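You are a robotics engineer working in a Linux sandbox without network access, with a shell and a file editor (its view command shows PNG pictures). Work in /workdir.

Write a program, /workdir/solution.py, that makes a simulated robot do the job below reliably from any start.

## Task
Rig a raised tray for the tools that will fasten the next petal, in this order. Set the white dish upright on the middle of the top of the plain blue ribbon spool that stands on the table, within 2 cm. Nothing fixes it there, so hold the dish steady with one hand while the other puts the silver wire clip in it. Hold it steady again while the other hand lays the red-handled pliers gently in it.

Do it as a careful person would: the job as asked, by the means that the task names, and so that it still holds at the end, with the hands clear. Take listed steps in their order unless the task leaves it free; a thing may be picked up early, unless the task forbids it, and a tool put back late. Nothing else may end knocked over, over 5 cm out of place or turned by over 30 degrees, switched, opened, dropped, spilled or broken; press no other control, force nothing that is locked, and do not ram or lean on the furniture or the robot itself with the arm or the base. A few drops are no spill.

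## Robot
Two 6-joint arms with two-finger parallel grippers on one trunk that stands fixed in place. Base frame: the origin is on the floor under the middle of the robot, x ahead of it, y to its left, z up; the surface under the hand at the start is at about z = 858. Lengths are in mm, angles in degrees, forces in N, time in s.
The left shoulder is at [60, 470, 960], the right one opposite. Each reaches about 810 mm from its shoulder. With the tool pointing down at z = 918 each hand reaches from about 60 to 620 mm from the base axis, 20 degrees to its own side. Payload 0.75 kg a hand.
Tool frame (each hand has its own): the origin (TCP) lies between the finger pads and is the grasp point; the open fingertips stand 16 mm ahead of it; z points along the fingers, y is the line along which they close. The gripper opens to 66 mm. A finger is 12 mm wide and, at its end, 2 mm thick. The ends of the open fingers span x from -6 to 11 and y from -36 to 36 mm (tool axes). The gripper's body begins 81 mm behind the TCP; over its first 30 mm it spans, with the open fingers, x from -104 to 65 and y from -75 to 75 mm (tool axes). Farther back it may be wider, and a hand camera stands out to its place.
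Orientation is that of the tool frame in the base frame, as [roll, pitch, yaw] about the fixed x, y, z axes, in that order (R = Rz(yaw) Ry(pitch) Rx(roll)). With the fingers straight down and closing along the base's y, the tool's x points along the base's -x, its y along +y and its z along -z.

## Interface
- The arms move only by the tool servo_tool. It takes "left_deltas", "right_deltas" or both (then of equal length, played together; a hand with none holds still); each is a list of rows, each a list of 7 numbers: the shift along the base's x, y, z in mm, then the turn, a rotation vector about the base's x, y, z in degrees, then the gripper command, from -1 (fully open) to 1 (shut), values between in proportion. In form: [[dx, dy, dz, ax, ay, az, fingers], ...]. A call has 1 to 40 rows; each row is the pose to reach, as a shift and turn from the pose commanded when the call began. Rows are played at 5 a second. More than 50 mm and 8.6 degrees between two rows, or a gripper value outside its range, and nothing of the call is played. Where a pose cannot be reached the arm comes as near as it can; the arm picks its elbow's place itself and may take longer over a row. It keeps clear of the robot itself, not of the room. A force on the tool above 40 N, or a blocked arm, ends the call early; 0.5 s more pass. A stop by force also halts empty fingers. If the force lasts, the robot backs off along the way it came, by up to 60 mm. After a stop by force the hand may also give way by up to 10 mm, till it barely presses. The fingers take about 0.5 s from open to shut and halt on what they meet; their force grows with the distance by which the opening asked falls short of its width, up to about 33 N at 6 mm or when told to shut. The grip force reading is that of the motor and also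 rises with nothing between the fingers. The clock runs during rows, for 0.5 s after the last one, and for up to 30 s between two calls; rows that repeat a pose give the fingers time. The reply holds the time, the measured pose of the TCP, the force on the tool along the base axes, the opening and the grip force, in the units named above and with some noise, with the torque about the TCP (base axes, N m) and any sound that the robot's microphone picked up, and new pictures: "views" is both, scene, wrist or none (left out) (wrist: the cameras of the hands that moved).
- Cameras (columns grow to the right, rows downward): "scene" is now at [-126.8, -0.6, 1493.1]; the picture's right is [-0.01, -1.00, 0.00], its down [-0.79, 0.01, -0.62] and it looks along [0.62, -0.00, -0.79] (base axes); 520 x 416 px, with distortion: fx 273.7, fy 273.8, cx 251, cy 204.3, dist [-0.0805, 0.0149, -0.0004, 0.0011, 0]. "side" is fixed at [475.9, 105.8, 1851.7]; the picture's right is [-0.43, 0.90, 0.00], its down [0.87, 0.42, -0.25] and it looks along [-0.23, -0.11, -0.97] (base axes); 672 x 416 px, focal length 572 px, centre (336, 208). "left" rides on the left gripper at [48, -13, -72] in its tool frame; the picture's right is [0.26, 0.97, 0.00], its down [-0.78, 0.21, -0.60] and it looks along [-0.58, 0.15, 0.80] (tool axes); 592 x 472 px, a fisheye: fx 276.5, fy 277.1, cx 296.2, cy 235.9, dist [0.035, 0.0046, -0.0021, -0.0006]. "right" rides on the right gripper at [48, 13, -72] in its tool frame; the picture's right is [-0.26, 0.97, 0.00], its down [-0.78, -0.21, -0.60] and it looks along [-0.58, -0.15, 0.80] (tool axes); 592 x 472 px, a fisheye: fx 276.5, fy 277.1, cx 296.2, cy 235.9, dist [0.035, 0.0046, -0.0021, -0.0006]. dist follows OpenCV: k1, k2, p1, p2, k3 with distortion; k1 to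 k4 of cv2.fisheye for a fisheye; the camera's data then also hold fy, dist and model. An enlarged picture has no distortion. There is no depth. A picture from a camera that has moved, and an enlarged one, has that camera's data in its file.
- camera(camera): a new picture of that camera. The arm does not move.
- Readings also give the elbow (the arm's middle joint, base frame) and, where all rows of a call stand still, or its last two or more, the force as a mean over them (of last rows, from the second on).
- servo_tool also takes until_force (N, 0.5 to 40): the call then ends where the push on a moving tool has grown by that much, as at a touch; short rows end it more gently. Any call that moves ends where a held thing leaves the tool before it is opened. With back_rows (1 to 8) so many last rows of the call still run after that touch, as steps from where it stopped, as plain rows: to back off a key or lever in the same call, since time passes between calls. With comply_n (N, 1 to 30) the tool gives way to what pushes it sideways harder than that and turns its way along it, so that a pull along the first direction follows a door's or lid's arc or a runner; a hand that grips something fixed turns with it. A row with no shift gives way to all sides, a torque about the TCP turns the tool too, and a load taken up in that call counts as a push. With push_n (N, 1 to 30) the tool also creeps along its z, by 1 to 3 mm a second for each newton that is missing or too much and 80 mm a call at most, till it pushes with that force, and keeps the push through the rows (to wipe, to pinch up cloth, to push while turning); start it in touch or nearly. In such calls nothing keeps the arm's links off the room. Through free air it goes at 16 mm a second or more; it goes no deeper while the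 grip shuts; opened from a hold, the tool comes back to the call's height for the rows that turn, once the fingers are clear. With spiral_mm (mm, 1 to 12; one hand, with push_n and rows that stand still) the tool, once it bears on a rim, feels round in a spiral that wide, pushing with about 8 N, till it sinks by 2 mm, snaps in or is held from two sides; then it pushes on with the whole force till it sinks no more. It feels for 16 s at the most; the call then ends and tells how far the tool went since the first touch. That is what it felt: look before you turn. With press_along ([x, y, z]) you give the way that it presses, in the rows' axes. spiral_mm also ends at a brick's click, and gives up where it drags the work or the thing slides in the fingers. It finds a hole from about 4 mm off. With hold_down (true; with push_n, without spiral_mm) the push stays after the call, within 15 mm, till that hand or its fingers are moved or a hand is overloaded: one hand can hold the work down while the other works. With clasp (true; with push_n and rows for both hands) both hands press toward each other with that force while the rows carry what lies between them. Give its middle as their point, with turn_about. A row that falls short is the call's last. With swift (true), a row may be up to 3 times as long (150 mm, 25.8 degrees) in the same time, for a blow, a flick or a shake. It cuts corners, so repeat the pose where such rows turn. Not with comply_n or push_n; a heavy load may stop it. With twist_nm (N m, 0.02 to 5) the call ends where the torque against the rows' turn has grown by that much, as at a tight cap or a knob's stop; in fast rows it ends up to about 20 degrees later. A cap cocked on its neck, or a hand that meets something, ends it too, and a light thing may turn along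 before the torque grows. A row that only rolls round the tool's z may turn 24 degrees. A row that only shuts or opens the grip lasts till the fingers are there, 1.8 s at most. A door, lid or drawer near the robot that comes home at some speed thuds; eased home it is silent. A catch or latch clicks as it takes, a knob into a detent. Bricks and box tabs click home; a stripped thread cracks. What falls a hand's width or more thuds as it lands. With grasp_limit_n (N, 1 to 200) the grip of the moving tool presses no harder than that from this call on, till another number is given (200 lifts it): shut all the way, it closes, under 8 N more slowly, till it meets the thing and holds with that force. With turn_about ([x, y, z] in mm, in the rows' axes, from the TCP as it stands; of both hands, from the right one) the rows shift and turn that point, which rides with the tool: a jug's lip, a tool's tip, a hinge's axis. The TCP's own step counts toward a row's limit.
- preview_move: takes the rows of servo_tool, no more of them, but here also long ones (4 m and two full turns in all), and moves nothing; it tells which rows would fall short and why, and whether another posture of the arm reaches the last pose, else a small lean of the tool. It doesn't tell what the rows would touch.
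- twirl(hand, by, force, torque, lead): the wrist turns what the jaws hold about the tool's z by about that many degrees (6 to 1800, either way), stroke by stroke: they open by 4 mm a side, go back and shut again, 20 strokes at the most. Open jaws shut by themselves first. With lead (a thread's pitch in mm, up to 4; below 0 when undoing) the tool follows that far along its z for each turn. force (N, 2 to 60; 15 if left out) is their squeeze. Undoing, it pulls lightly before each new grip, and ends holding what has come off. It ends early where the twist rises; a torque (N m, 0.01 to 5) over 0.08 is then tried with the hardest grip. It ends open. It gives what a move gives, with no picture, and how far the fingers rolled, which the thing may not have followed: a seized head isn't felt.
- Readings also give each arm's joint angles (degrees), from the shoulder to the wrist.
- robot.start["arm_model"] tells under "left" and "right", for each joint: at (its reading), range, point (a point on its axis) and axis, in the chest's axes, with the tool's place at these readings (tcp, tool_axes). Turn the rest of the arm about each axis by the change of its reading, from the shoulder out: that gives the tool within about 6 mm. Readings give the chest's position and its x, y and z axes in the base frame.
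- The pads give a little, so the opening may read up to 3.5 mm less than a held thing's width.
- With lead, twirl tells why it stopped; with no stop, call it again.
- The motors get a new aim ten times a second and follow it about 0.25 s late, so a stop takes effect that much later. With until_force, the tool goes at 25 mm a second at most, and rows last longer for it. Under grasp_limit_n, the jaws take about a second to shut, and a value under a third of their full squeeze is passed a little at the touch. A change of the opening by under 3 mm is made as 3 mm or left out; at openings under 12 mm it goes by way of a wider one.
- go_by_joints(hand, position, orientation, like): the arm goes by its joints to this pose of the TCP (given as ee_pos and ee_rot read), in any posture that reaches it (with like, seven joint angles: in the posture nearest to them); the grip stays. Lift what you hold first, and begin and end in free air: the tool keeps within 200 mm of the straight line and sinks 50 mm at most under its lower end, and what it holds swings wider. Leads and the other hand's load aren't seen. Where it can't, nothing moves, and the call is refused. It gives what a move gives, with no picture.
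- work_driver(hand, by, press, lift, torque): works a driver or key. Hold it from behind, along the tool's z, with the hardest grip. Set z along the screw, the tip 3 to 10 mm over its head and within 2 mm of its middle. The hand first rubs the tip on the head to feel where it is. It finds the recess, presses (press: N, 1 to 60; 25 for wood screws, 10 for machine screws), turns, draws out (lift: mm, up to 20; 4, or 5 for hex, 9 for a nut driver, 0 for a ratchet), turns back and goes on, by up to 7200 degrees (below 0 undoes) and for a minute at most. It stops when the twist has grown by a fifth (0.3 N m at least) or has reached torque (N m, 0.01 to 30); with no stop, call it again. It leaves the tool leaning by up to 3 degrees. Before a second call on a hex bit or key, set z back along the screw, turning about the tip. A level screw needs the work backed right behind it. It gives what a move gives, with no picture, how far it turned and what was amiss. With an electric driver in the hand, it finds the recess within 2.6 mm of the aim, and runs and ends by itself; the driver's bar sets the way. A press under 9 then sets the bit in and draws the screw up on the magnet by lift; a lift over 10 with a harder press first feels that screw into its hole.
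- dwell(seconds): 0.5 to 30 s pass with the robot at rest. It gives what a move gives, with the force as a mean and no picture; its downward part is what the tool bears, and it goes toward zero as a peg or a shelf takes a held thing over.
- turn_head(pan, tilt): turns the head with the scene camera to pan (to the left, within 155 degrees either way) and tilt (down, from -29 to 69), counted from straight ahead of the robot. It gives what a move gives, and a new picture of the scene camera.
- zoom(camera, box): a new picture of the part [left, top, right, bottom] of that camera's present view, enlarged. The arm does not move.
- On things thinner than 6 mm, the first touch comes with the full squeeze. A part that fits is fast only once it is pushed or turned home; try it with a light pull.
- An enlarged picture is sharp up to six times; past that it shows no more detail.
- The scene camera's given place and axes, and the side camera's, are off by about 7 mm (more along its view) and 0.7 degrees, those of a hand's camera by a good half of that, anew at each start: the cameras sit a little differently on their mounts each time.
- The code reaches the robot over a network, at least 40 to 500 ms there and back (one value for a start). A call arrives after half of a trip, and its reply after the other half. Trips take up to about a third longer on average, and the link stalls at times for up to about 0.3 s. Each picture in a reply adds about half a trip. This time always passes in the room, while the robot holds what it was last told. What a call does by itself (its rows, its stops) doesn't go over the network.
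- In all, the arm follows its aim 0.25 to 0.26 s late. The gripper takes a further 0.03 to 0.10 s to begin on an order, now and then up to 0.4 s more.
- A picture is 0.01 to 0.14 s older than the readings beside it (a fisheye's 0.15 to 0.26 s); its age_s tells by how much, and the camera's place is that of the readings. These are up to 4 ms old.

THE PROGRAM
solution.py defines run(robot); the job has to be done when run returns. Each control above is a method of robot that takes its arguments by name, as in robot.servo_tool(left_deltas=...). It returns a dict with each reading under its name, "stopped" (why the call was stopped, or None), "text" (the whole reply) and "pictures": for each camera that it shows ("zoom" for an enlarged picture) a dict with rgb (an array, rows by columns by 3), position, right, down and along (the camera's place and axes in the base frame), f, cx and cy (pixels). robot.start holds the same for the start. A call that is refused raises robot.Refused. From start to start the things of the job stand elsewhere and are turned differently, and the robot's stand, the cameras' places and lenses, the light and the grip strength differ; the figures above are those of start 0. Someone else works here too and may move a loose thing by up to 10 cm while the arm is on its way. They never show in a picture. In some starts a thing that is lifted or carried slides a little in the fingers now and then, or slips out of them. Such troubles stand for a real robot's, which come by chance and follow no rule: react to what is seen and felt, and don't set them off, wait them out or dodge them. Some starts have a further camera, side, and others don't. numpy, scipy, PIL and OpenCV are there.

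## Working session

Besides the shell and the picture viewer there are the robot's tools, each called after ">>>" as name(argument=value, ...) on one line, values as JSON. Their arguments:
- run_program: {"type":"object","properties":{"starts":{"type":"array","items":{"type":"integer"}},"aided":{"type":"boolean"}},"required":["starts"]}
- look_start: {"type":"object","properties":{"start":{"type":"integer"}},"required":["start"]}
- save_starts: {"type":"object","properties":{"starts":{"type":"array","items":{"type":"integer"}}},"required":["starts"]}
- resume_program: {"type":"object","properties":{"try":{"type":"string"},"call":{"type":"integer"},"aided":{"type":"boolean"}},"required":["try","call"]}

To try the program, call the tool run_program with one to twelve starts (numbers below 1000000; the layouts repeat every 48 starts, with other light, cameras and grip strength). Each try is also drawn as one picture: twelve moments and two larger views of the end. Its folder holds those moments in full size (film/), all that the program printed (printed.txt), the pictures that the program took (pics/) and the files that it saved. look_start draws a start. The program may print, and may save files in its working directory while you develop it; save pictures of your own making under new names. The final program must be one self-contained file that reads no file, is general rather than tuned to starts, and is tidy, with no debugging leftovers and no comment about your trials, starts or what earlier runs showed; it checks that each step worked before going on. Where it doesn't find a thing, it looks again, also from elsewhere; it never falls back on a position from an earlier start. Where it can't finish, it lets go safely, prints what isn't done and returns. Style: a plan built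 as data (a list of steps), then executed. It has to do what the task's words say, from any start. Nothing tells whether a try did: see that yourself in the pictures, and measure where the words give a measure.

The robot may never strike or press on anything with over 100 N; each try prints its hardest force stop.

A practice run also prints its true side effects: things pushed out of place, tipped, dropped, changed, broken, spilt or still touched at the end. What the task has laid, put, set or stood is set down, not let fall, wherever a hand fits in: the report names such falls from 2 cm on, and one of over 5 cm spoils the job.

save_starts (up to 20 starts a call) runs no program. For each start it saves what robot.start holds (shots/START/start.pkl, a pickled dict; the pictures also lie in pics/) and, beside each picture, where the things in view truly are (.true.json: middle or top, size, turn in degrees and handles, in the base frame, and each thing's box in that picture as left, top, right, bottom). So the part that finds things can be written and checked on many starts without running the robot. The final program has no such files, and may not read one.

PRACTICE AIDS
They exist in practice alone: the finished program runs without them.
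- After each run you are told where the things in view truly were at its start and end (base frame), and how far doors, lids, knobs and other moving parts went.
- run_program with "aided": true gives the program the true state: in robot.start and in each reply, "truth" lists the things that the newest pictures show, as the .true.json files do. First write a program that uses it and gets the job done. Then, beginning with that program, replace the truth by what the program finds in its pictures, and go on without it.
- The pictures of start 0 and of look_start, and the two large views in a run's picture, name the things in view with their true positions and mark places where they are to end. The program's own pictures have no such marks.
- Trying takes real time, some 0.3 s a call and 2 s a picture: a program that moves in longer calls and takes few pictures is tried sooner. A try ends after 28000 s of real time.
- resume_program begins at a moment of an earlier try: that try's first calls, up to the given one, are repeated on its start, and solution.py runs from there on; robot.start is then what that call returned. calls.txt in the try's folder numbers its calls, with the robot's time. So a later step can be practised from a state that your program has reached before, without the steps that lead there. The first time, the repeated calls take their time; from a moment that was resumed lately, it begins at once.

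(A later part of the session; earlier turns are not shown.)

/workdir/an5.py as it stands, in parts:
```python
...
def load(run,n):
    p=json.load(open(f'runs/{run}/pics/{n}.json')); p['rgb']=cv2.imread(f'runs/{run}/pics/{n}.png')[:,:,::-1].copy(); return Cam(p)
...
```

View /workdir/v/a.png

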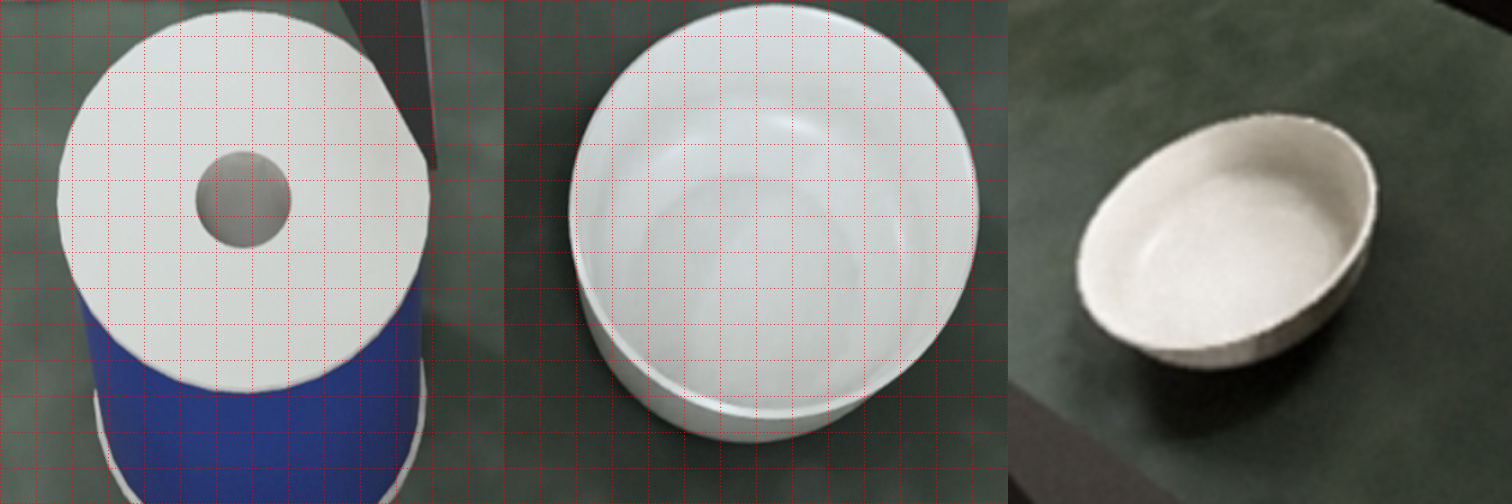

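```bash
cd /workdir; mkdir -p src; cat > src/10_geometry.py <<'E'
from collections import namedtuple

import cv2
import numpy as np
from scipy.optimize import least_squares, minimize
from scipy.spatial.distance import cdist
from scipy.spatial.transform import Rotation

# ----------------------------------------------------------------------------
# Sizes (mm) and geometry
# ----------------------------------------------------------------------------
TABLE = 858.0
WORK_AREA = ((195.0, 640.0), (-470.0, 470.0))
SPOOL_RADIUS, SPOOL_HEIGHT, SPOOL_FLANGE, SPOOL_BORE = 50.0, 68.0, 2.0, 12.8
DISH_RADIUS, DISH_HEIGHT, DISH_FLOOR = 55.0, 33.0, 4.0
FINGERTIP, FULL_OPENING = 16.0, 66.0

UP = np.array([0.0, 0.0, 1.0])
TOOL_DOWN = np.diag([-1.0, 1.0, -1.0])


class Trouble(Exception):
    """A step did not work out."""


def turn(vector):
    """Rotation matrix of a rotation vector in degrees."""
    return Rotation.from_rotvec(np.radians(vector)).as_matrix()


def turn_vector(matrix):
    return np.degrees(Rotation.from_matrix(matrix).as_rotvec())


def turn_between(a, b):
    """Shortest rotation vector that takes the unit vector a to b."""
    axis = np.cross(a, b)
    size = np.linalg.norm(axis)
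    return axis / max(size, 1e-9) * np.degrees(np.arctan2(size, np.dot(a, b)))


def heading(degrees):
    """Level unit vector(s) at the given azimuth(s)."""
    a = np.radians(degrees)
    return np.stack([np.cos(a), np.sin(a), np.zeros_like(a)], -1)


def azimuth(vector):
    return np.degrees(np.arctan2(vector[1], vector[0]))


def wrap(degrees):
    return (degrees + 180.0) % 360.0 - 180.0


def unit(vectors):
    return vectors / np.maximum(np.linalg.norm(vectors, axis=-1, keepdims=True), 1e-9)


def level_distance(a, b):
    return float(np.hypot(a[0] - b[0], a[1] - b[1]))


class Pose(namedtuple("Pose", "p R")):
    """Position and axes (columns of R) of a frame."""

    def __matmul__(self, other):
        return Pose(self.p + self.R @ other.p, self.R @ other.R)

    def inverse(self):
        return Pose(-self.R.T @ self.p, self.R.T)

    def apply(self, points):
        return np.asarray(points, float) @ self.R.T + self.p

    def shifted(self, shift):
        return Pose(self.p + shift, self.R)

    def backed(self, distance):
        """The frame drawn back along its own z."""
        return self.shifted(-distance * self.R[:, 2])

    def nudged(self, change):
        """The frame after a shift and a turn about its origin, given as six numbers."""
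        return Pose(self.p + change[:3], turn(change[3:]) @ self.R)

    @property
    def tilt(self):
        return float(np.degrees(np.arccos(np.clip(self.R[2, 2], -1.0, 1.0))))


def upright(position, yaw=0.0):
    return Pose(np.asarray(position, float), turn(UP * yaw))


def tool_axes(yaw, lean=0.0, toward=0.0):
    """Fingers down at this yaw, then the wrist leant toward an azimuth."""
    return turn(heading(toward + 90.0) * lean) @ turn(UP * yaw) @ TOOL_DOWN


E
cat > src/20_view.py <<'E'
# ----------------------------------------------------------------------------
# Pictures
# ----------------------------------------------------------------------------
class View:
    """A picture with its camera; `correction` maps the camera's given frame to the room."""

    def __init__(self, picture, correction=None):
        self.rgb = np.asarray(picture["rgb"], np.float32)
        self.free = np.full(self.rgb.shape[:2], 255, np.uint8)
        u, _, vt = np.linalg.svd(np.array([picture[k] for k in ("right", "down", "along")], float).T)
        self.pose = Pose(np.array(picture["position"], float), u @ vt)
        if correction is not None:
            self.pose = correction @ self.pose
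        self.focal = np.array([picture["f"], picture.get("fy", picture["f"])], float)
        self.centre = np.array([picture["cx"], picture["cy"]], float)
        self.model = picture.get("model")
        self.dist = picture.get("dist")

    def project(self, points):
        x, y, z = np.moveaxis((np.asarray(points, float) - self.pose.p) @ self.pose.R, -1, 0)
        k = self.dist
        if self.model == "fisheye":
            r = np.hypot(x, y) + 1e-9
            t = np.minimum(np.arctan2(r, z), 1.6)
            gain = t * np.polyval([k[3], k[2], k[1], k[0], 1.0], t * t) / r
            a, b = x * gain, y * gain
        else:
            z = np.maximum(z, 1.0)
            a, b = x / z, y / z
            if self.model == "radial":
                r2 = np.minimum(a * a + b * b, 4.0)
                gain = np.polyval([k[4], k[1], k[0], 1.0], r2)
                a, b = (a * gain + 2 * k[2] * a * b + k[3] * (r2 + 2 * a * a),
                        b * gain + 2 * k[3] * a * b + k[2] * (r2 + 2 * b * b))
        return np.stack([a, b], -1) * self.focal + self.centre

    def pixel_size(self, point):
        return float(np.linalg.norm(point - self.pose.p) / self.focal[0])

    def hide(self, balls):
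        """Mark what lies behind these balls (x, y, z, radius) as not seen."""
        for *middle, radius in balls:
            ray = np.array(middle) - self.pose.p
            if ray @ self.pose.R[:, 2] > radius:
                across = turn(turn_between(UP, unit(ray)))
                ring = middle + radius * heading(np.arange(0, 360, 30)) @ across.T
                cv2.fillConvexPoly(self.free, np.clip(self.project(ring), -5e3, 5e3).astype(np.int32), 0)

    def read(self, pixels, image=None):
        """Colours at a grid of pixels, and which of them are seen."""
        pixels = np.ascontiguousarray(pixels, np.float32)
        values = cv2.remap(self.rgb if image is None else image, pixels, None, cv2.INTER_LINEAR,
                           borderMode=cv2.BORDER_REPLICATE)
        return values, cv2.remap(self.free, pixels, None, cv2.INTER_LINEAR) > 250


class Map:
    """What some views show of a plane (the x-y plane of `frame`), on a grid of `cell` mm."""

    def __init__(self, views, frame, half, cell):
        xs, ys = (np.arange(-h, h + cell, cell) for h in np.broadcast_to(half, 2))
        self.frame, self.cell = frame, cell
        self.points = frame.apply(np.stack(np.meshgrid(xs, ys, [0.0], indexing="ij"), -1)[:, :, 0])
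        total = np.zeros(self.points.shape, np.float32)
        weight = np.zeros(total.shape[:2], np.float32)
        for view in views:
            blur = 0.4 * cell / view.pixel_size(frame.p)
            image = cv2.GaussianBlur(view.rgb, (0, 0), blur) if blur > 0.5 else view.rgb
            colours, seen = view.read(view.project(self.points), image)
            share = np.minimum(cv2.distanceTransform(seen.astype(np.uint8), cv2.DIST_L1, 3), 30.0)
            total += colours * share[..., None]
            weight += share
        self.rgb = total / np.maximum(weight, 1e-6)[..., None]
        self.seen = cv2.erode((weight > 0).astype(np.uint8), np.ones((5, 5), np.uint8)) > 0

    def peaks(self, score, count, spacing):
        """Grid indices of the highest well-separated scores."""
        score = score.copy()
        reach = int(spacing / self.cell)
        for _ in range(count):
            i, j = np.unravel_index(np.argmax(score), score.shape)
            yield i, j
            score[max(i - reach, 0):i + reach + 1, max(j - reach, 0):j + reach + 1] = -np.inf


def brightness(rgb):
    return np.log(rgb.mean(-1) + 12.0)


def blueness(rgb):
    return np.clip(4.0 * (rgb[..., 2] - rgb[..., :2].max(-1)) / (rgb[..., 2] + 15.0) - 0.6, 0.0, 1.0)


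def redness(rgb):
    return np.clip(4.0 * (rgb[..., 0] - rgb[..., 1:].max(-1)) / (rgb[..., 0] + 20.0) - 0.7, 0.0, 1.0)


E
cat > src/30_round.py <<'E'
# ----------------------------------------------------------------------------
# Finding the spool and the dish: both have their origin in the middle of the foot
# ----------------------------------------------------------------------------
def circle_centres(plane, radius, count):
    """The likeliest middles of circles of about this radius in a map."""
    grey = cv2.GaussianBlur(brightness(plane.rgb), (0, 0), 1.0)
    gx, gy = np.gradient(grey)
    gain = plane.seen / (gx * gx + gy * gy + 0.012 ** 2)
    steps = np.arange(-int(1.2 * radius / plane.cell), int(1.2 * radius / plane.cell) + 1) * plane.cell
    x, y = np.meshgrid(steps, steps, indexing="ij")
    r = np.hypot(x, y) + 1e-6
    scores = []
    for scale in (0.94, 0.97, 1.0, 1.03, 1.06):
        ring = np.exp(-0.5 * ((r - radius * scale) / plane.cell) ** 2)
        ring /= ring.sum() * r * r
        scores.append(sum(cv2.filter2D(a * gain, -1, b * ring, borderType=cv2.BORDER_CONSTANT)
                          for a, b in ((gx * gx - gy * gy, x * x - y * y), (2 * gx * gy, 2 * x * y))))
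    score = np.max(scores, 0)
    return [plane.points[ij] for ij in plane.peaks(score, count, 14.0) if score[ij] > 0.2]


def ring_outline(radius, height, normals):
    """Points of a level circle, their outward directions, and their tangents."""
    return np.stack([normals * radius + UP * height, normals, np.cross(UP, normals)], 1)


def spool_outline(eye, covered=False):
    """Edges of the spool as seen from `eye` (in its own frame)."""
    normals = heading(np.arange(0.0, 360.0, 4.0))
    facing = (normals @ eye - SPOOL_RADIUS) / np.linalg.norm(eye)
    near = normals[facing > 0.1]
    edges = [ring_outline(SPOOL_RADIUS, 0.0, near),
             ring_outline(SPOOL_RADIUS, SPOOL_HEIGHT - SPOOL_FLANGE, near)]
    if not covered:
        edges += [ring_outline(SPOOL_RADIUS, SPOOL_HEIGHT, normals[facing < 0.0]),
                  ring_outline(SPOOL_BORE, SPOOL_HEIGHT, normals[::3]) * [[1], [-1], [1]]]
    return np.concatenate(edges)


def dish_outline(eye):
    return ring_outline(DISH_RADIUS, DISH_HEIGHT, heading(np.arange(0.0, 360.0, 3.0)))


def fit_outline(view, pose, outline, slack):
    """Move `pose` till its outline lies on edges of the picture.

    `slack` is how far it may be off in its six degrees of freedom. Returns the
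    pose and the share of the outline that was found on an edge.
    """
    slack = np.asarray(slack, float)
    grey = cv2.GaussianBlur(brightness(view.rgb), (0, 0), 0.7)
    pixel = view.pixel_size(pose.p)
    change = np.zeros(6)
    for search in (7.0, 4.0, 2.5, 1.3, 1.3):
        now = pose.nudged(change)
        edges = outline(now.inverse().apply(view.pose.p))
        if len(edges) < 12:
            return pose, 0.0
        points = edges[:, 0]
        at, out, along = (view.project(now.apply(points + d)) for d in (0.0, edges[:, 1], edges[:, 2]))
        normals = unit((along - at)[:, ::-1] * [1, -1])
        normals *= np.sign(np.sum(normals * (out - at), 1))[:, None]
        reach = max(search / pixel, 2.0)
        steps = np.arange(-reach - 1.0, reach + 1.25, 0.25)
        profile, seen = view.read(at[:, None] + steps[:, None] * normals[:, None], grey)
        drop = profile[:, :-8] - profile[:, 8:]
        strength = np.maximum(drop, -0.5 * drop)
        best = np.argmax(strength * np.exp(-0.5 * (steps[4:-4] / reach) ** 2), 1)
        weight = np.clip(strength[np.arange(len(best)), best] / 0.04 - 0.3, 0.0, 1.0) * seen.all(1)
        found = at + steps[4:-4][best][:, None] * normals
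        spread = max(0.15 * reach, 0.4)

        def misses(x):
            return np.sum((view.project(pose.nudged(x * slack).apply(points)) - found) * normals, 1)

        def residuals(x):
            miss = misses(x) / spread
            return np.r_[weight * np.sign(miss) * np.sqrt(np.log1p(miss * miss)), 0.5 * x]

        x = least_squares(residuals, change / np.maximum(slack, 1e-9), max_nfev=15).x
        change = x * slack
    hit = (np.abs(misses(x)) < max(0.5 / pixel, 0.7)) & (weight > 0.3)
    return pose.nudged(change), float(hit.mean())


def colours_on(view, pose, points):
    colours, seen = view.read(view.project(pose.apply(points))[None])
    return colours[seen]


def shows_ribbon(view, pose):
    facing = azimuth(pose.inverse().apply(view.pose.p)) + np.arange(-45.0, 46.0, 9.0)
    wall = np.concatenate([heading(facing) * (SPOOL_RADIUS - 2.0) + UP * z for z in (12.0, 25.0, 38.0)])
    colours = colours_on(view, pose, wall)
    return len(colours) > 6 and blueness(colours).mean() > 0.4


def shows_china(view, pose):
    """Whether the inside of a dish here would look white, and without the spool's ribbon around it."""
    normals = heading(np.arange(0.0, 360.0, 10.0))
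    colours = colours_on(view, pose, np.concatenate([normals * r + UP * DISH_HEIGHT for r in (30.0, 45.0)]))
    if len(colours) < 20:
        return False
    middle = np.median(colours, 0)
    return middle.mean() > 70.0 and np.ptp(middle) < 0.25 * middle.max()


def find_round(views, frame, half, radius, height, outline, slack, looks_right):
    """The best-fitting round thing whose foot stands on the plane of `frame`, or None."""
    lift = frame.R[:, 2] * height
    best, best_share = None, 0.42
    for middle in circle_centres(Map(views, frame.shifted(lift), half, 1.5), radius, 4):
        guess = Pose(middle - lift, frame.R)
        view = min(views, key=lambda v: np.linalg.norm(v.project(middle) - np.array(v.free.shape[::-1]) / 2))
        if looks_right(view, guess):
            pose, share = fit_outline(view, guess, outline, slack)
            if share > best_share:
                best, best_share = pose, share
    return best


def find_spool(views, frame, half, slack):
    return find_round(views, frame, half, SPOOL_RADIUS, SPOOL_HEIGHT, spool_outline, slack, shows_ribbon)


def find_dish(views, frame, half, slack, apart_from=None):
    """`apart_from` is the bare spool, whose top must not be taken for the dish."""
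    def looks_right(view, pose):
        if apart_from is not None:
            rim, top = pose.apply(UP * DISH_HEIGHT), apart_from.apply(UP * SPOOL_HEIGHT)
            if np.linalg.norm(view.project(rim) - view.project(top)) * view.pixel_size(top) < 25.0:
                return False
        return shows_china(view, pose)

    return find_round(views, frame, half, DISH_RADIUS, DISH_HEIGHT, dish_outline, slack, looks_right)


E
cat > t1.py <<'E'
import pickle,json,glob,time
for f in sorted(glob.glob('src/[123]*.py')): exec(open(f).read())
np.set_printoptions(linewidth=200,suppress=True,precision=1)
for s in (0,2,5):
    log=pickle.load(open(f'runs/005_start{s}/log.pkl','rb'))
    T={t['name']:t for t in log[0][1]['truth']}
    ts=np.array(T['spare plain ribbon spool']['centre'][:2]+[858]); td=np.array(T['sprinkle dish']['centre'][:2]+[858])
    tiles=[View(r['pictures']['zoom']) for t,r in log if t=='tile']
    t0=time.time()
    sp=find_spool(tiles,upright([420,0,858]),(220,470),[30,30,30,2,2,0])
    di=find_dish(tiles,upright([420,0,858]),(220,470),[30,30,30,2,2,0],sp)
    print(s,'spool',sp.p-ts,turn_vector(sp.R),'dish',di.p-td,turn_vector(di.R),time.time()-t0)
    cal=pickle.load(open(f'cal{s}.pkl','rb'))[0]
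    for t,r in log:
        if t[0]=='go': last=r
        if t[0]!='pic' or s==2: continue
        h=t[1]; v=View(r['pictures'][h])
        c=[o for o in cal if o[0]==h and o[1]==last[h+'_joint angles'] and o[6]>100]
        if not c or np.random.rand()<0.5: continue
        sp=find_spool([v],upright(ts),60,[30,30,30,6,6,0]); di=find_dish([v],upright(td),60,[30,30,30,6,6,0]) if h=='right' else None
        print('  ',h,-turn_vector(c[0][5]@c[0][3].T)[:2],*[(str(x.p-q)+str(turn_vector(x.R)[:2]) if x else None) for x,q in ((sp,ts),(di,td))])
E
python3 t1.py
```

```text
0 spool [ 4.4  1.1 17.9] [-0.1 -0.9  0. ] dish [ 2.2  2.6 22.1] [-0.1 -0.7  0. ] 0.538870096206665
   left [-2.   0.3] [ 6.5 -9.6  5.1][-2. -1.] None
   left [-2.3 -0.3] [ 6.6 -9.5  4.8][-2.1 -1. ] None
   left [-2.1 -0.1] [ 6.  -9.9  2.7][-2.1 -1.2] None
   left [-2.2  0.3] [  6.4 -10.3   3. ][-2.2 -1.4] None
   left [-2.   0.1] [ 7.2 -9.6  4.7][-1.9 -1. ] None
   left [-2.1  0.4] None None
   left [-3.  -1.1] [ 16.2 -16.8   6.2][-2.9 -2.4] None
   left [-2.1  0.1] [ 5.8 -9.7  2.4][-2.2 -1.2] None
   right [-2.7 -1.9] [ 16.  -10.  -16.3][-3.6 -2.7] [ 8.6 -9.8 -2.9][-3.6 -2.3]
   right [-3.2 -1.9] [ 15.7  -9.6 -16.8][-3.6 -2.8] [ 8.2 -9.6 -3. ][-4.  -1.7]
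   right [-2.3 -3.1] [ 25.5  -4.8 -16.2][-3.3 -3.9] [14.3 -3.8 -5. ][-2.6 -2.9]
   right [-2.9 -1.5] [ 16.9  -5.1 -16.4][-3.3 -3. ] [ 6.5 -5.3 -3.3][-3.3 -2.9]
   right [-3.  -0.6] [  4.   -5.3 -15.1][-3.3 -1.5] [-3.2 -5.3 -2.3][-3.9 -0.9]
   right [-1.6 -2.3] None [ 7.5 -0.2 -1.1][-2.1 -2.9]
   right [-2.9 -1.5] [ 17.7  -4.  -17.3][-3.6 -2.3] [ 4.4 -3.3 -3.5][-3.1 -2.4]
   right [-3. -2.] [ 15.7  -5.2 -16.9][-3.5 -2.9] [ 6.  -5.4 -3.8][-3.7 -2.7]
2 spool [ 6.3 -8.3 -8.2] [-0.4  0.4  0. ] dish [ 3.  -7.7 -4.1] [-0.3  0.2  0. ] 0.4505496025085449
5 spool [-1.8 -2.6 15.9] [-0.3  0.2  0. ] dish [-6.6 -0.7 20.8] [-0.2  0.1  0. ] 0.43944215774536133
   left [3.5 0.6] None None
   left [3.7 0.8] [-16.2  19.   -8.5][3.6 0.6] None
   left [5.5 0.3] None None
   left [3.3 0.7] [-16.5  16.6  -7.8][3.3 0.5] None
   right [-3.2  0.6] None [ 10.  -23.9   2.4][-4.1  0.8]
   right [-2.7  0.7] [ -5.3 -15.8 -13.3][-3.2  0.8] [  5.3 -19.5  -2.6][-3.9  1. ]
   right [-2.7  1.3] None None
   right [-2.9  0.1] [ -3.4 -14.2 -10.5][-3.4  0.3] [  5.3 -16.3   0.2][-3.3  1.2]
   right [-2.4  0.6] None [  5.2 -21.9   0.5][-3.3  1.1]
   right [-2.2  0.4] None [  2.6 -22.    0.4][-3.4  1.4]
   right [-2.7 -0.2] [ -5.2 -15.2 -15.2][-3.   0.1] [  8.1 -19.   -5.6][-2.8 -0.3]
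   right [-2.5 -0.8] None None
   right [-3.5  0.3] None None
   right [-2.3  0.4] [ -1.  -21.6  -8.8][-2.7  0.7] [  5.3 -22.7   0.4][-2.6  1. ]
```

```bash
cd /workdir; python3 - <<'E'
s=open('src/30_round.py').read()
s=s.replace("grey = cv2.GaussianBlur(brightness(view.rgb), (0, 0), 0.7)","grey = cv2.GaussianBlur(view.rgb.mean(-1), (0, 0), 0.7)")
s=s.replace("drop = profile[:, :-8] - profile[:, 8:]","drop = (profile[:, :-8] - profile[:, 8:]) / (profile.max(1, keepdims=True) + 12.0)")
open('src/30_round.py','w').write(s)
E
python3 t1.py | grep spool
cat > src/50_arm.py <<'E'
# ----------------------------------------------------------------------------
# The arms
# ----------------------------------------------------------------------------
NO_BALLS = np.zeros((0, 4))
FINGER_BALLS = np.array([  # x, y beyond the half opening, z, radius
    (2, 2, 11, 5), (2, 5, 1, 8), (2, 8, -12, 11), (-6, 13, -28, 11), (10, 13, -28, 11),
    (-12, 16, -48, 13), (16, 16, -48, 13), (-8, 17, -66, 13), (9, 17, -66, 13)], float)
BODY_BALLS = np.array(
    [(0, y, -90, 23) for y in (-60, -40, -20, 0, 20, 40, 60)]
    + [(-15, 0, -115, 32), (-55, 0, -125, 22), (0, 0, -152, 35), (0, 0, -192, 40)], float)
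BLOCK_BALLS = np.array([(-90, -14, -120, 28), (-90, 14, -120, 28)], float)
FOREARM_RADIUS = 36.0


def place_balls(pose, balls):
    return np.c_[pose.apply(balls[:, :3]), balls[:, 3]]


def gap_between(a, b):
    if not len(a) or not len(b):
        return np.inf
    return float((cdist(a[:, :3], b[:, :3]) - a[:, 3:] - b[:, 3]).min())


def gap_to_pillar(balls, middle, radius, top):
    out = np.hypot(balls[:, 0] - middle[0], balls[:, 1] - middle[1]) - radius
    over = balls[:, 2] - top
    distance = np.hypot(np.maximum(out, 0), np.maximum(over, 0)) + np.minimum(np.maximum(out, over), 0)
    return float((distance - balls[:, 3]).min())


class Arm:
    """One arm: its reach, its shape, and moves given as true poses of the tool."""

    def __init__(self, link, name):
        self.link, self.name = link, name
        model = link.robot.start["arm_model"][name]
        shoulder, elbow, wrist = (np.array(model["point"][i], float) for i in (1, 3, 5))
        self.shoulder = shoulder + link.readings["chest position"]
        self.side = np.sign(self.shoulder[1])
        self.upper_arm = np.linalg.norm(elbow - shoulder)
        self.forearm = np.linalg.norm(wrist - elbow)
        self.wrist = np.array(model["tool_axes"]) @ (wrist - model["tcp"])
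        self.true_shift, self.true_turn = np.zeros(3), np.eye(3)
        self.lag = np.zeros(6)
        self.grip = -1.0
        self.load = NO_BALLS

    def reading(self, key):
        return self.link.readings[f"{self.name}_{key}"]

    @property
    def read_pose(self):
        axes = Rotation.from_euler("xyz", self.reading("ee_rot"), degrees=True).as_matrix()
        return Pose(np.array(self.reading("ee_pos"), float), axes)

    @property
    def pose(self):
        read = self.read_pose
        return Pose(read.p + self.true_shift, self.true_turn @ read.R)

    @property
    def opening(self):
        return float(self.reading("grip_width"))

    def as_read(self, pose):
        return Pose(pose.p - self.true_shift, self.true_turn.T @ pose.R)

    def correct(self, seen, true):
        """Learn from a landmark that the hand's camera saw at `seen` and that is at `true`."""
        level = turn(turn_between(seen.R[:, 2], true.R[:, 2]))
        pose = self.pose
        self.true_shift = self.true_shift + true.p + level @ (pose.p - seen.p) - pose.p
        self.true_turn = level @ self.true_turn

    def elbow(self, wrist):
        span = wrist - self.shoulder
        length = np.linalg.norm(span)
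        along = (self.upper_arm ** 2 - self.forearm ** 2 + length ** 2) / (2 * length)
        rise = unit(UP - span * span[2] / length ** 2)
        return self.shoulder + span / length * along + rise * np.sqrt(max(self.upper_arm ** 2 - along ** 2, 0.0))

    def balls(self, pose=None, opening=None):
        """Balls that cover fingers (first), gripper and forearm."""
        pose = self.pose if pose is None else pose
        finger = FINGER_BALLS + [0, (self.opening if opening is None else opening) / 2, 0, 0]
        camera = np.array([(55, -13 * self.side, -84, 14), (32, -13 * self.side, -88, 9)])
        hand = place_balls(pose, np.vstack([finger, finger * [1, -1, 1, 1], camera, BODY_BALLS, BLOCK_BALLS]))
        wrist = pose.apply(self.wrist)
        forearm = np.linspace(wrist, self.elbow(wrist), 8)[1:]
        return np.vstack([hand, np.c_[forearm, np.full(len(forearm), FOREARM_RADIUS)]])

    def ease(self, pose):
        """How far a pose is from the limits of the arm, in mm or the like; below zero it is beyond them."""
        pose = self.as_read(pose)
        wrist = pose.apply(self.wrist)
        span = wrist - self.shoulder
        elbow = self.elbow(wrist)
        along = unit(wrist - elbow)
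        hinge = np.cross(along, pose.R[:, 2])
        pitch = np.degrees(np.arctan2(np.linalg.norm(hinge), along @ pose.R[:, 2]))
        roll = np.degrees(np.arctan2(hinge @ pose.R[:, 0], hinge @ pose.R[:, 1]))
        forearm = np.c_[np.linspace(wrist, elbow, 12)[1:5], np.full(4, FOREARM_RADIUS)]
        return min(self.upper_arm + self.forearm - 3.0 - np.linalg.norm(span), np.hypot(*span[:2]) - 130.0,
                   2.0 * (122.0 - pitch), 2.0 * (pitch - 20.0), 2.0 * (163.0 - abs(roll)),
                   2.0 * gap_between(place_balls(pose, BLOCK_BALLS), forearm))

    def unfold(self, pose):
        """A pose as wrist position, lean and yaw: numbers that can be blended without passing a joint's stop."""
        wrist = pose.apply(self.wrist)
        lean = turn_between(-UP, pose.R[:, 2])
        ahead = azimuth(wrist - self.shoulder)
        return np.r_[wrist, lean, ahead + wrap(azimuth(turn(-lean) @ -pose.R[:, 0]) - ahead)]

    def fold(self, numbers):
        axes = turn(numbers[3:6]) @ tool_axes(numbers[6])
        return Pose(numbers[:3] - axes @ self.wrist, axes)

    def path(self, start, goals, stride=25.0):
        """Poses from start through the goals, about `stride` mm apart."""
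        poses = []
        for goal in goals:
            a, b = self.unfold(start), self.unfold(goal)
            change = b - a
            length = max(np.linalg.norm(change[:3]) + 3.5 * np.linalg.norm(change[3:6]), 5.0 * abs(change[6]))
            count = int(length / stride) + 1
            poses += [self.fold(a + change * (k + 1) / count) for k in range(count)]
            start = goal
        return poses

    def play(self, rows, **options):
        """Play rows (shift and turn from the commanded pose) and keep track of how far the tool trails."""
        before = self.read_pose
        rows = [[float(v) for v in row] + [self.grip] for row in rows]
        stopped = self.link.call("servo_tool", **{f"{self.name}_deltas": rows}, **options)["stopped"]
        after = self.read_pose
        self.lag += rows[-1][:6] - np.r_[after.p - before.p, turn_vector(after.R @ before.R.T)]
        self.lag = np.zeros(6) if stopped else np.clip(self.lag, [-12.0] * 3 + [-2.0] * 3, [12.0] * 3 + [2.0] * 3)
        return stopped

    def offset_to(self, pose, start=None):
        start, goal = self.read_pose if start is None else start, self.as_read(pose)
        return np.r_[goal.p - start.p, turn_vector(goal.R @ start.R.T)]

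    def follow(self, goals, stride=25.0, drop_lag=False):
        """Move through these poses; with `drop_lag` the command itself ends on the last one."""
        poses = self.path(self.pose, goals, stride)
        origin, lag = self.read_pose, self.lag * drop_lag
        for first in range(0, len(poses), 36):
            part = poses[first:first + 36]
            rows = [self.offset_to(pose, origin) - lag * min((k + 1) / min(len(part), 4), 1.0)
                    for k, pose in enumerate(part)]
            stopped = self.play(rows + rows[-1:])
            if stopped:
                raise Trouble(f"the {self.name} arm was stopped ({stopped})")
            origin, lag = self.as_read(part[-1]), np.zeros(6)

    def settle(self, pose, within=1.5, tries=5):
        """Work off what the joints' friction has left of the way to `pose`."""
        for _ in range(tries):
            error = self.offset_to(pose)
            if np.linalg.norm(error[:3]) < within and np.linalg.norm(error[3:]) < within:
                break
            self.follow([pose], 10.0)

    def set_opening(self, width, seconds=0.8, **options):
        self.grip = float(np.clip(1.0 - 2.0 * width / FULL_OPENING, -1.0, 1.0))
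        self.play([np.zeros(6)] * int(5 * seconds), **options)

    def view(self, picture):
        view = View(picture, self.pose @ self.read_pose.inverse())
        view.hide(self.balls()[:2 * len(FINGER_BALLS)] + [0, 0, 0, 2.5])
        if view.model == "fisheye":
            rows, columns = np.indices(view.free.shape)
            view.free[np.hypot(columns - view.centre[0], rows - view.centre[1]) > 1.1 * view.focal[0]] = 0
        return view

    def look(self):
        return self.view(self.link.call("camera", camera=self.name)["pictures"][self.name])


class Link:
    """The robot and its newest readings."""

    def __init__(self, robot):
        self.robot = robot
        self.readings = dict(robot.start)

    def call(self, control, **arguments):
        try:
            reply = getattr(self.robot, control)(**arguments)
        except self.robot.Refused as refusal:
            raise Trouble(f"{control} was refused ({refusal})") from None
        self.readings.update(reply)
        return reply


E
cat > src/dev_common.py <<'E'
import pickle
np.set_printoptions(linewidth=200,suppress=True,precision=1)
LOG=[]
_out=open('dev.txt','w')
def say(*a):
    print(*a,file=_out); _out.flush()
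def truth(link,name):
    for t in link.readings.get('truth') or []:
        if t['name']==name: return t
NAMES=dict(dish='sprinkle dish',spool='spare plain ribbon spool',clip='wire clip',pliers='needle nose pliers',handle='pliers handle',jaw='wire clip jaw')
def tr(link,n):
    t=truth(link,NAMES[n])
    if t is None: return None
    return {k:t[k] for k in ('centre','yaw','tilt','foot_top_z','now') if k in t}
E
cat > exp1.py <<'E'
def run(robot):
    L=Link(robot); left,right=Arm(L,'left'),Arm(L,'right')
    D=upright(tr(L,'dish')['centre'][:2]+[858]); S=upright(tr(L,'spool')['centre'][:2]+[858])
    left.follow([Pose(np.array([250,430,1100.]),TOOL_DOWN)])
    a=right
    phi=azimuth(a.shoulder-D.p)
    def grip(D,phi,lean,depth=4.0,r=52.0):
        R=tool_axes(phi+90,lean,phi)
        return Pose(D.p+heading(phi)*r+UP*33+R[:,2]*depth,R)
    def scene():
        v=View(L.call('turn_head',pan=0,tilt=50)['pictures']['scene']); return v
    sv=scene()
    def zoom(p,half=35):
        u=sv.project(p); return L.call('zoom',camera='scene',box=[int(u[0]-half),int(u[1]-half*.8),int(u[0]+half),int(u[1]+half*.8)])['pictures']['zoom']
    for lean,depth in ((25,4),(15,4),(35,4),(25,-4),(25,10),(45,6)):
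        g=grip(D,phi,lean,depth)
        a.follow([g.backed(90)],drop_lag=True)
        a.set_opening(40)
        v=a.look(); seen=find_dish([v],D,60,[30,30,30,6,6,0])
        a.correct(seen,D); say('corr',a.true_shift,turn_vector(a.true_turn))
        a.follow([g.backed(25)],10); say(' err',a.offset_to(g.backed(25)))
        for i in range(3):
            a.settle(g.backed(25),0.5,1); say(' err',a.offset_to(g.backed(25)),'lag',a.lag)
        a.follow([g],5); say(' err',a.offset_to(g)); a.settle(g); say(' err',a.offset_to(g))
        a.set_opening(0,1.6,grasp_limit_n=200)
        zoom(D.p+UP*20)
        say(lean,depth,'closed',a.opening,a.reading('gripper_force'),tr(L,'dish'),a.offset_to(g))
        a.follow([g.shifted(UP*40)],8)
        pic=zoom(D.p+UP*50); LOG.append((pic,a.look().rgb.astype(np.uint8)))
        say('  lifted',a.opening,tr(L,'dish'),'tool',a.pose.p,turn_vector(a.pose.R@g.R.T),a.reading('ft_force'))
        a.follow([g.shifted(UP*15)],5)
        for i in range(9):
            a.play([np.r_[0,0,-1.5,0,0,0],np.r_[0,0,-3,0,0,0],np.r_[0,0,-3,0,0,0]])
            t=tr(L,'dish'); say('   ',a.pose.p-g.p,a.reading('ft_force'),t and (t['centre'],t['tilt'],t['foot_top_z']))
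            if t and t['foot_top_z'][0]<858.5 and i>6: break
        a.set_opening(40); zoom(D.p+UP*20); say('  open',tr(L,'dish'),a.pose.p-g.p)
        a.follow([a.pose.backed(90)],15)
        zoom(D.p+UP*20); D=upright(tr(L,'dish')['centre'][:2]+[858])
    pickle.dump(LOG,open('log.pkl','wb'))
E
cat src/[1-5]*.py src/dev_common.py exp1.py > solution.py
```

```text
0 spool [ 5.3  1.3 16.7] [-0.1 -0.7  0. ] dish [ 3.9  1.9 20.1] [-0.1 -0.7  0. ] 0.5199861526489258
2 spool [ 6.2 -8.3 -7.9] [-0.4  0.4  0. ] dish [ 3.2 -7.9 -4.4] [-0.3  0.2  0. ] 0.46132397651672363
5 spool [-1.1 -2.6 15.2] [-0.3  0.3  0. ] dish [-4.9 -1.5 18.5] [-0.2  0.1  0. ] 0.4477975368499756
```

>>> run_program(starts=[0], aided=true)

```text
start 0: the program crashed; ended at 209 s after 132 calls; force stops 1, the hardest at 40 N; side effects: none; picture: runs/007_start0/film.png
truly, at the start (base frame, mm): sprinkle dish middle [377.0, -199.0, 875.0], turned -129.0 degrees; spare plain ribbon spool middle [367.0, 39.0, 892.0], turned -179.0 degrees; wire clip middle [250.0, 215.0, 863.0], turned 33.0 degrees; needle nose pliers middle [367.0, 313.0, 864.0], turned 98.0 degrees; wire clip jaw middle [258.0, 210.0, 863.0], turned to -0.0 degrees (shut 0.0, open 30.0); pliers handle middle [408.0, 309.0, 864.0], turned to -0.0 degrees (shut 0.0, open 17.0); left mouse button middle [647.0, 405.0, 884.0], slid to -0.0 (shut 0.0, open 1.0); right mouse button middle [644.0, 433.0, 884.0], slid to -0.0 (shut 0.0, open 1.0)
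truly, at the end (base frame, mm): sprinkle dish middle [388.0, -185.0, 875.0], turned -127.0 degrees; spare plain ribbon spool middle [367.0, 39.0, 892.0], turned -179.0 degrees; wire clip middle [250.0, 215.0, 863.0], turned 33.0 degrees; needle nose pliers middle [367.0, 313.0, 864.0], turned 98.0 degrees; pliers handle middle [408.0, 309.0, 864.0], turned to -0.0 degrees (shut 0.0, open 17.0); wire clip jaw middle [258.0, 210.0, 863.0], turned to -0.0 degrees (shut 0.0, open 30.0); red hat mesh square middle [630.0, -544.0, 885.0], its own corners [[497.0, -505.0, 921.0], [501.0, -586.0, 936.0], [763.0, -578.0, 939.0], [759.0, -491.0, 922.0]], 54% lying open
truly, parts that move: wire clip jaw turns from 0 (shut) to 30 (open) degrees: -0 at the start, -0 to -0 on the way, -0 at the end; pliers handle turns from 0 (shut) to 17 (open) degrees: -0 at the start, -0 to -0 on the way, -0 at the end; left mouse button slides from 0 (shut) to 1 (open) mm: -0 at the start, -0 to -0 on the way, -0 at the end; right mouse button slides from 0 (shut) to 1 (open) mm: -0 at the start, -0 to -0 on the way, -0 at the end
Traceback (most recent call last):
  File "solution.py", line 569, in run
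    a.follow([g],5); say(' err',a.offset_to(g)); a.settle(g); say(' err',a.offset_to(g))
                                                 ~~~~~~~~^^^
  File "solution.py", line 498, in settle
    self.follow([pose], 10.0)
    ~~~~~~~~~~~^^^^^^^^^^^^^^
  File "solution.py", line 489, in follow
    raise Trouble(f"the {self.name} arm was stopped ({stopped})")
<run_path>.Trouble: the right arm was stopped (stopped in row 2 (right hand): the force on the tool passed its limit at 40 N (the readings are from after the stop); the commanded pose is now the measured one)
```

```bash
cd /workdir; d=$(ls -d runs/* | tail -1); head -42 $d/dev.txt | cut -c1-200; grep -A1 closed $d/dev.txt | tail -12 | cut -c1-200
```

```text
corr [ 3.4 -3.   1.8] [1.3 1.8 0. ]
 err [-0.8  0.4 -7.3 -1.   0.8  0.3]
 err [ 0.5  0.1 -0.1  0.1  0.5 -0. ] lag [  1.    1.3 -10.1  -0.5   1.8   0.4]
 err [ 1.7 -0.3  1.5 -0.1 -0.2  0. ] lag [ 2.7  1.  -8.6 -0.7  1.6  0.4]
 err [ 0.8  1.6  1.9  0.2 -0.2 -0.1] lag [ 3.4  2.7 -6.7 -0.5  1.4  0.3]
 err [ 1.3  2.2  1.7  0.7 -0.6  0. ]
 err [-1.1 -0.9  0.1 -0.3 -0.1  0.2]
25 4 closed 3.0 32.9 {'centre': [376.0, -200.0, 875.0], 'yaw': -129.0, 'tilt': 1, 'foot_top_z': [857.0, 893.0]} [-1.8 -0.7 -0.7 -0.4  0.1  0.5]
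  lifted 2.9 {'centre': [367.0, -203.0, 899.0], 'yaw': -127.0, 'tilt': 3, 'foot_top_z': [879.0, 920.0]} tool [ 333.2 -237.   915.3] [-1.3  1.6  0.6] [0.8, 0.4, -9.4]
    [ 4.5  4.2 26.8] [2.9, 0.1, 6.4] ([378.0, -195.0, 901.0], 0, [884.0, 918.0])
    [ 4.2  3.7 23.3] [1.3, 2.6, 7.7] ([378.0, -196.0, 897.0], 0, [880.0, 914.0])
    [ 4.3  3.9 20. ] [1.2, 1.5, 5.9] ([378.0, -195.0, 894.0], 0, [877.0, 910.0])
    [ 4.3  3.1 17.2] [2.5, 0.9, 6.6] ([378.0, -196.0, 891.0], 0, [874.0, 908.0])
    [ 4.   3.4 14.3] [2.2, 1.2, 8.0] ([378.0, -196.0, 888.0], 0, [871.0, 905.0])
    [ 4.8  4.3 11.2] [1.3, 2.3, 6.0] ([379.0, -195.0, 885.0], 0, [868.0, 902.0])
    [4.6 4.  7.5] [2.9, 0.3, 5.8] ([379.0, -196.0, 881.0], 0, [864.0, 898.0])
    [4.9 4.3 4.5] [2.8, 2.0, 7.0] ([380.0, -196.0, 878.0], 0, [861.0, 895.0])
    [4.6 3.8 2.3] [2.1, -1.1, 6.4] ([379.0, -196.0, 876.0], 0, [859.0, 893.0])
  open {'centre': [380.0, -197.0, 875.0], 'yaw': -129.0, 'tilt': 0, 'foot_top_z': [858.0, 891.0]} [4.9 3.8 1.8]
corr [ 1.8 -2.7  1.1] [ 1.4  2.  -0. ]
 err [-1.7 -1.4 -4.6 -0.4  0.4 -0.2]
 err [-0.1  0.1 -0.6 -0.2 -0.3  0.3] lag [  1.3   1.5 -10.1  -0.7   1.4   0.2]
 err [-1.3  0.9  2.2  0.4  0.  -0.2] lag [ 0.   2.4 -7.9 -0.3  1.4  0. ]
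 err [ 0.7 -0.1  2.4  0.3 -0.3  0. ] lag [ 0.7  2.3 -5.5  0.1  1.1  0.1]
 err [ 0.1 -1.1 -4.5 -0.5  0.5 -0. ]
 err [ 0.1  0.7  1.2  0.  -0.2 -0.2]
15 4 closed 3.6 33.0 {'centre': [378.0, -198.0, 875.0], 'yaw': -128.0, 'tilt': 1, 'foot_top_z': [858.0, 892.0]} [-2.2 -0.7 -1.6 -0.5  0.3 -0.1]
  lifted 2.6 {'centre': [371.0, -201.0, 892.0], 'yaw': -127.0, 'tilt': 12, 'foot_top_z': [863.0, 921.0]} tool [ 338.9 -233.   914.6] [-1.4  1.4 -0.1] [-0.7, -0.8, -10.9]
    [ 3.2  4.2 25.4] [3.9, 2.5, 5.6] ([378.0, -194.0, 892.0], 8, [867.0, 918.0])
    [ 3.7  4.6 24.6] [2.2, 1.3, 6.6] ([379.0, -194.0, 892.0], 8, [867.0, 917.0])
    [ 3.6  4.6 21.8] [2.4, 2.6, 5.5] ([379.0, -194.0, 889.0], 8, [864.0, 914.0])
    [ 3.4  4.5 18.5] [1.8, 1.4, 6.2] ([379.0, -194.0, 886.0], 8, [860.0, 911.0])
    [ 3.7  4.2 14.9] [1.3, 1.3, 6.6] ([379.0, -194.0, 882.0], 8, [857.0, 907.0])
    [ 4.1  4.8 12.3] [2.1, 0.8, 6.5] ([380.0, -194.0, 880.0], 8, [855.0, 905.0])
    [ 4.1  5.4 10.8] [2.8, 1.1, 7.4] ([380.0, -193.0, 878.0], 7, [854.0, 903.0])
    [4.5 5.9 8. ] [3.5, 2.3, 8.2] ([381.0, -193.0, 877.0], 5, [855.0, 899.0])
  open {'centre': [380.0, -194.0, 875.0], 'yaw': -128.0, 'tilt': 0, 'foot_top_z': [858.0, 891.0]} [3.8 5.6 6.8]
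corr [ 6.4 -7.1  0.6] [ 0.9  1.5 -0. ]
 err [ 3.6  2.6 -3.6 -0.6  0.8 -0. ]
 err [ 0.9 -0.1  1.8  0.   0.   0. ] lag [ 4.9  3.8 -5.3 -0.2  1.1  0.1]
 err [-0.1 -0.4  0.9  0.  -0.1 -0.1] lag [ 4.8  3.4 -4.4 -0.1  1.   0. ]
 err [ 0.2  0.3  1.4  0.2 -0.3 -0.1] lag [ 4.9  3.7 -3.   0.1  0.7 -0. ]
25 4 closed 3.0 32.9 {'centre': [376.0, -200.0, 875.0], 'yaw': -129.0, 'tilt': 1, 'foot_top_z': [857.0, 893.0]} [-1.8 -0.7 -0.7 -0.4  0.1  0.5]
  lifted 2.9 {'centre': [367.0, -203.0, 899.0], 'yaw': -127.0, 'tilt': 3, 'foot_top_z': [879.0, 920.0]} tool [ 333.2 -237.   915.3] [-1.3  1.6  0.6] [0.8, 0.4, -9.4]
--
15 4 closed 3.6 33.0 {'centre': [378.0, -198.0, 875.0], 'yaw': -128.0, 'tilt': 1, 'foot_top_z': [858.0, 892.0]} [-2.2 -0.7 -1.6 -0.5  0.3 -0.1]
  lifted 2.6 {'centre': [371.0, -201.0, 892.0], 'yaw': -127.0, 'tilt': 12, 'foot_top_z': [863.0, 921.0]} tool [ 338.9 -233.   914.6] [-1.4  1.4 -0.1] [-0.7, -0.8, -10.9]
--
35 4 closed 2.9 32.5 {'centre': [381.0, -191.0, 882.0], 'yaw': -126.0, 'tilt': 8, 'foot_top_z': [858.0, 906.0]} [-2.1 -1.5 -0.7 -0.2  0.3  0. ]
  lifted 2.8 {'centre': [376.0, -191.0, 909.0], 'yaw': -126.0, 'tilt': 6, 'foot_top_z': [885.0, 932.0]} tool [ 341.1 -227.2  915.2] [-1.   1.1 -0. ] [0.5, -1.0, -11.5]
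--
25 -4 closed 1.8 32.9 {'centre': [386.0, -188.0, 877.0], 'yaw': -128.0, 'tilt': 4, 'foot_top_z': [855.0, 899.0]} [-0.7 -0.2 -0.  -0.   0.1  0.2]
  lifted 1.8 {'centre': [382.0, -186.0, 906.0], 'yaw': -128.0, 'tilt': 3, 'foot_top_z': [886.0, 926.0]} tool [ 346.5 -222.2  923.4] [-1.1  1.2  0.2] [-1.2, 0.4, -10.2]
```

```bash
cd /workdir; cat > exp2.py <<'E'
def run(robot):
    L=Link(robot); left,right=Arm(L,'left'),Arm(L,'right')
    out={}
    for a,o,P in ((left,right,Pose(np.array([380,200,960.]),TOOL_DOWN)),(right,left,Pose(np.array([380,-50,1000.]),tool_axes(-36,25,-126)))):
        rec=[]; cmd=[a.read_pose]
        real=a.play
        def play(rows,**k):
            s=real(rows,**k); cmd[0]=cmd[0].nudged(np.array(rows[-1][:6],float))
            rec.append((tuple(cmd[0]),tuple(a.read_pose),a.reading('joint angles'),a.reading('ft_force'),np.array(rows[-1][:6]),len(rows),s)); return s
        a.play=play
        o.follow([Pose(np.array([250,430*o.side,1100.]),TOOL_DOWN)])
        a.follow([P],drop_lag=True)
        for d in ([0,0,1],[0,0,-1],[0,0,1],[1,0,0],[-1,0,0],[0,1,0],[0,-1,0]):
            d=np.r_[d,0,0,0]
            for i in range(6): a.play([d*2,d*4,d*4])
        for i in range(2): a.play([np.zeros(6)]*30)
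        for d in ([1,0,0],[-1,0,0],[0,1,0],[0,-1,0],[0,0,1],[0,0,-1]):
            d=np.r_[0,0,0,d]
            for i in range(2): a.play([d*1,d*2,d*3,d*3])
        for sp in (5,10,20,30):
          for d in ([0,0,1],[0,0,-1]):
            d=np.r_[d,0,0,0]; n=60//sp
            a.play([d*sp*(k+1) for k in range(n)]+[d*60])
        out[a.name]=rec; a.play=real
    pickle.dump((out,robot.start['arm_model']),open('log.pkl','wb'))
E
cat src/[1-5]*.py src/dev_common.py exp2.py > solution.py
```

```text
(no output)
```

>>> run_program(starts=[0,14])

```text
start 0: the program ran to its end; ended at 250 s after 132 calls; force stops 0; side effects: none; picture: runs/008_start0/film.png
truly, at the start (base frame, mm): sprinkle dish middle [377.0, -199.0, 875.0], turned -129.0 degrees; spare plain ribbon spool middle [367.0, 39.0, 892.0], turned -179.0 degrees; wire clip middle [250.0, 215.0, 863.0], turned 33.0 degrees; needle nose pliers middle [367.0, 313.0, 864.0], turned 98.0 degrees; wire clip jaw middle [258.0, 210.0, 863.0], turned to -0.0 degrees (shut 0.0, open 30.0); pliers handle middle [408.0, 309.0, 864.0], turned to -0.0 degrees (shut 0.0, open 17.0); left mouse button middle [647.0, 405.0, 884.0], slid to -0.0 (shut 0.0, open 1.0); right mouse button middle [644.0, 433.0, 884.0], slid to -0.0 (shut 0.0, open 1.0)
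truly, at the end (base frame, mm): sprinkle dish middle [377.0, -199.0, 875.0], turned -129.0 degrees; spare plain ribbon spool middle [367.0, 39.0, 892.0], turned -179.0 degrees; wire clip middle [250.0, 215.0, 863.0], turned 33.0 degrees; needle nose pliers middle [367.0, 313.0, 864.0], turned 98.0 degrees; pliers handle middle [408.0, 309.0, 864.0], turned to -0.0 degrees (shut 0.0, open 17.0); wire clip jaw middle [258.0, 210.0, 863.0], turned to -0.0 degrees (shut 0.0, open 30.0); scroll wheel middle [641.0, 418.0, 881.0], turned to 0.0 degrees (shut 0.0, open 360.0)
truly, parts that move: wire clip jaw turns from 0 (shut) to 30 (open) degrees: -0 at the start, -0 to -0 on the way, -0 at the end; pliers handle turns from 0 (shut) to 17 (open) degrees: -0 at the start, -0 to -0 on the way, -0 at the end; left mouse button slides from 0 (shut) to 1 (open) mm: -0 at the start, -0 to -0 on the way, -0 at the end; right mouse button slides from 0 (shut) to 1 (open) mm: -0 at the start, -0 to -0 on the way, -0 at the end; scroll wheel turns from 0 (shut) to 360 (open) degrees: 0 at the start, 0 to 0 on the way, 0 at the end

start 14: the program ran to its end; ended at 260 s after 132 calls; force stops 0; side effects: none; picture: runs/008_start14/film.png
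truly, at the start (base frame, mm): sprinkle dish middle [455.0, -284.0, 875.0], turned -93.0 degrees; spare plain ribbon spool middle [456.0, 12.0, 892.0], turned 92.0 degrees; wire clip middle [354.0, 26.0, 863.0], turned 154.0 degrees; needle nose pliers middle [441.0, 292.0, 864.0], turned 140.0 degrees; wire clip jaw middle [354.0, 34.0, 863.0], turned to -0.0 degrees (shut 0.0, open 30.0); pliers handle middle [474.0, 317.0, 864.0], turned to -0.0 degrees (shut 0.0, open 17.0)
truly, at the end (base frame, mm): sprinkle dish middle [455.0, -284.0, 875.0], turned -93.0 degrees; spare plain ribbon spool middle [456.0, 12.0, 892.0], turned 92.0 degrees; wire clip middle [354.0, 26.0, 863.0], turned 154.0 degrees; needle nose pliers middle [441.0, 292.0, 864.0], turned 140.0 degrees; wire clip jaw middle [354.0, 34.0, 863.0], turned to -0.0 degrees (shut 0.0, open 30.0); pliers handle middle [474.0, 317.0, 864.0], turned to -0.0 degrees (shut 0.0, open 17.0)
truly, parts that move: wire clip jaw turns from 0 (shut) to 30 (open) degrees: -0 at the start, -0 to -0 on the way, -0 at the end; pliers handle turns from 0 (shut) to 17 (open) degrees: -0 at the start, -0 to -0 on the way, -0 at the end; left mouse button slides from 0 (shut) to 1 (open) mm: -0 at the start, -0 to -0 on the way, -0 at the end; right mouse button slides from 0 (shut) to 1 (open) mm: -0 at the start, -0 to -0 on the way, -0 at the end
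```

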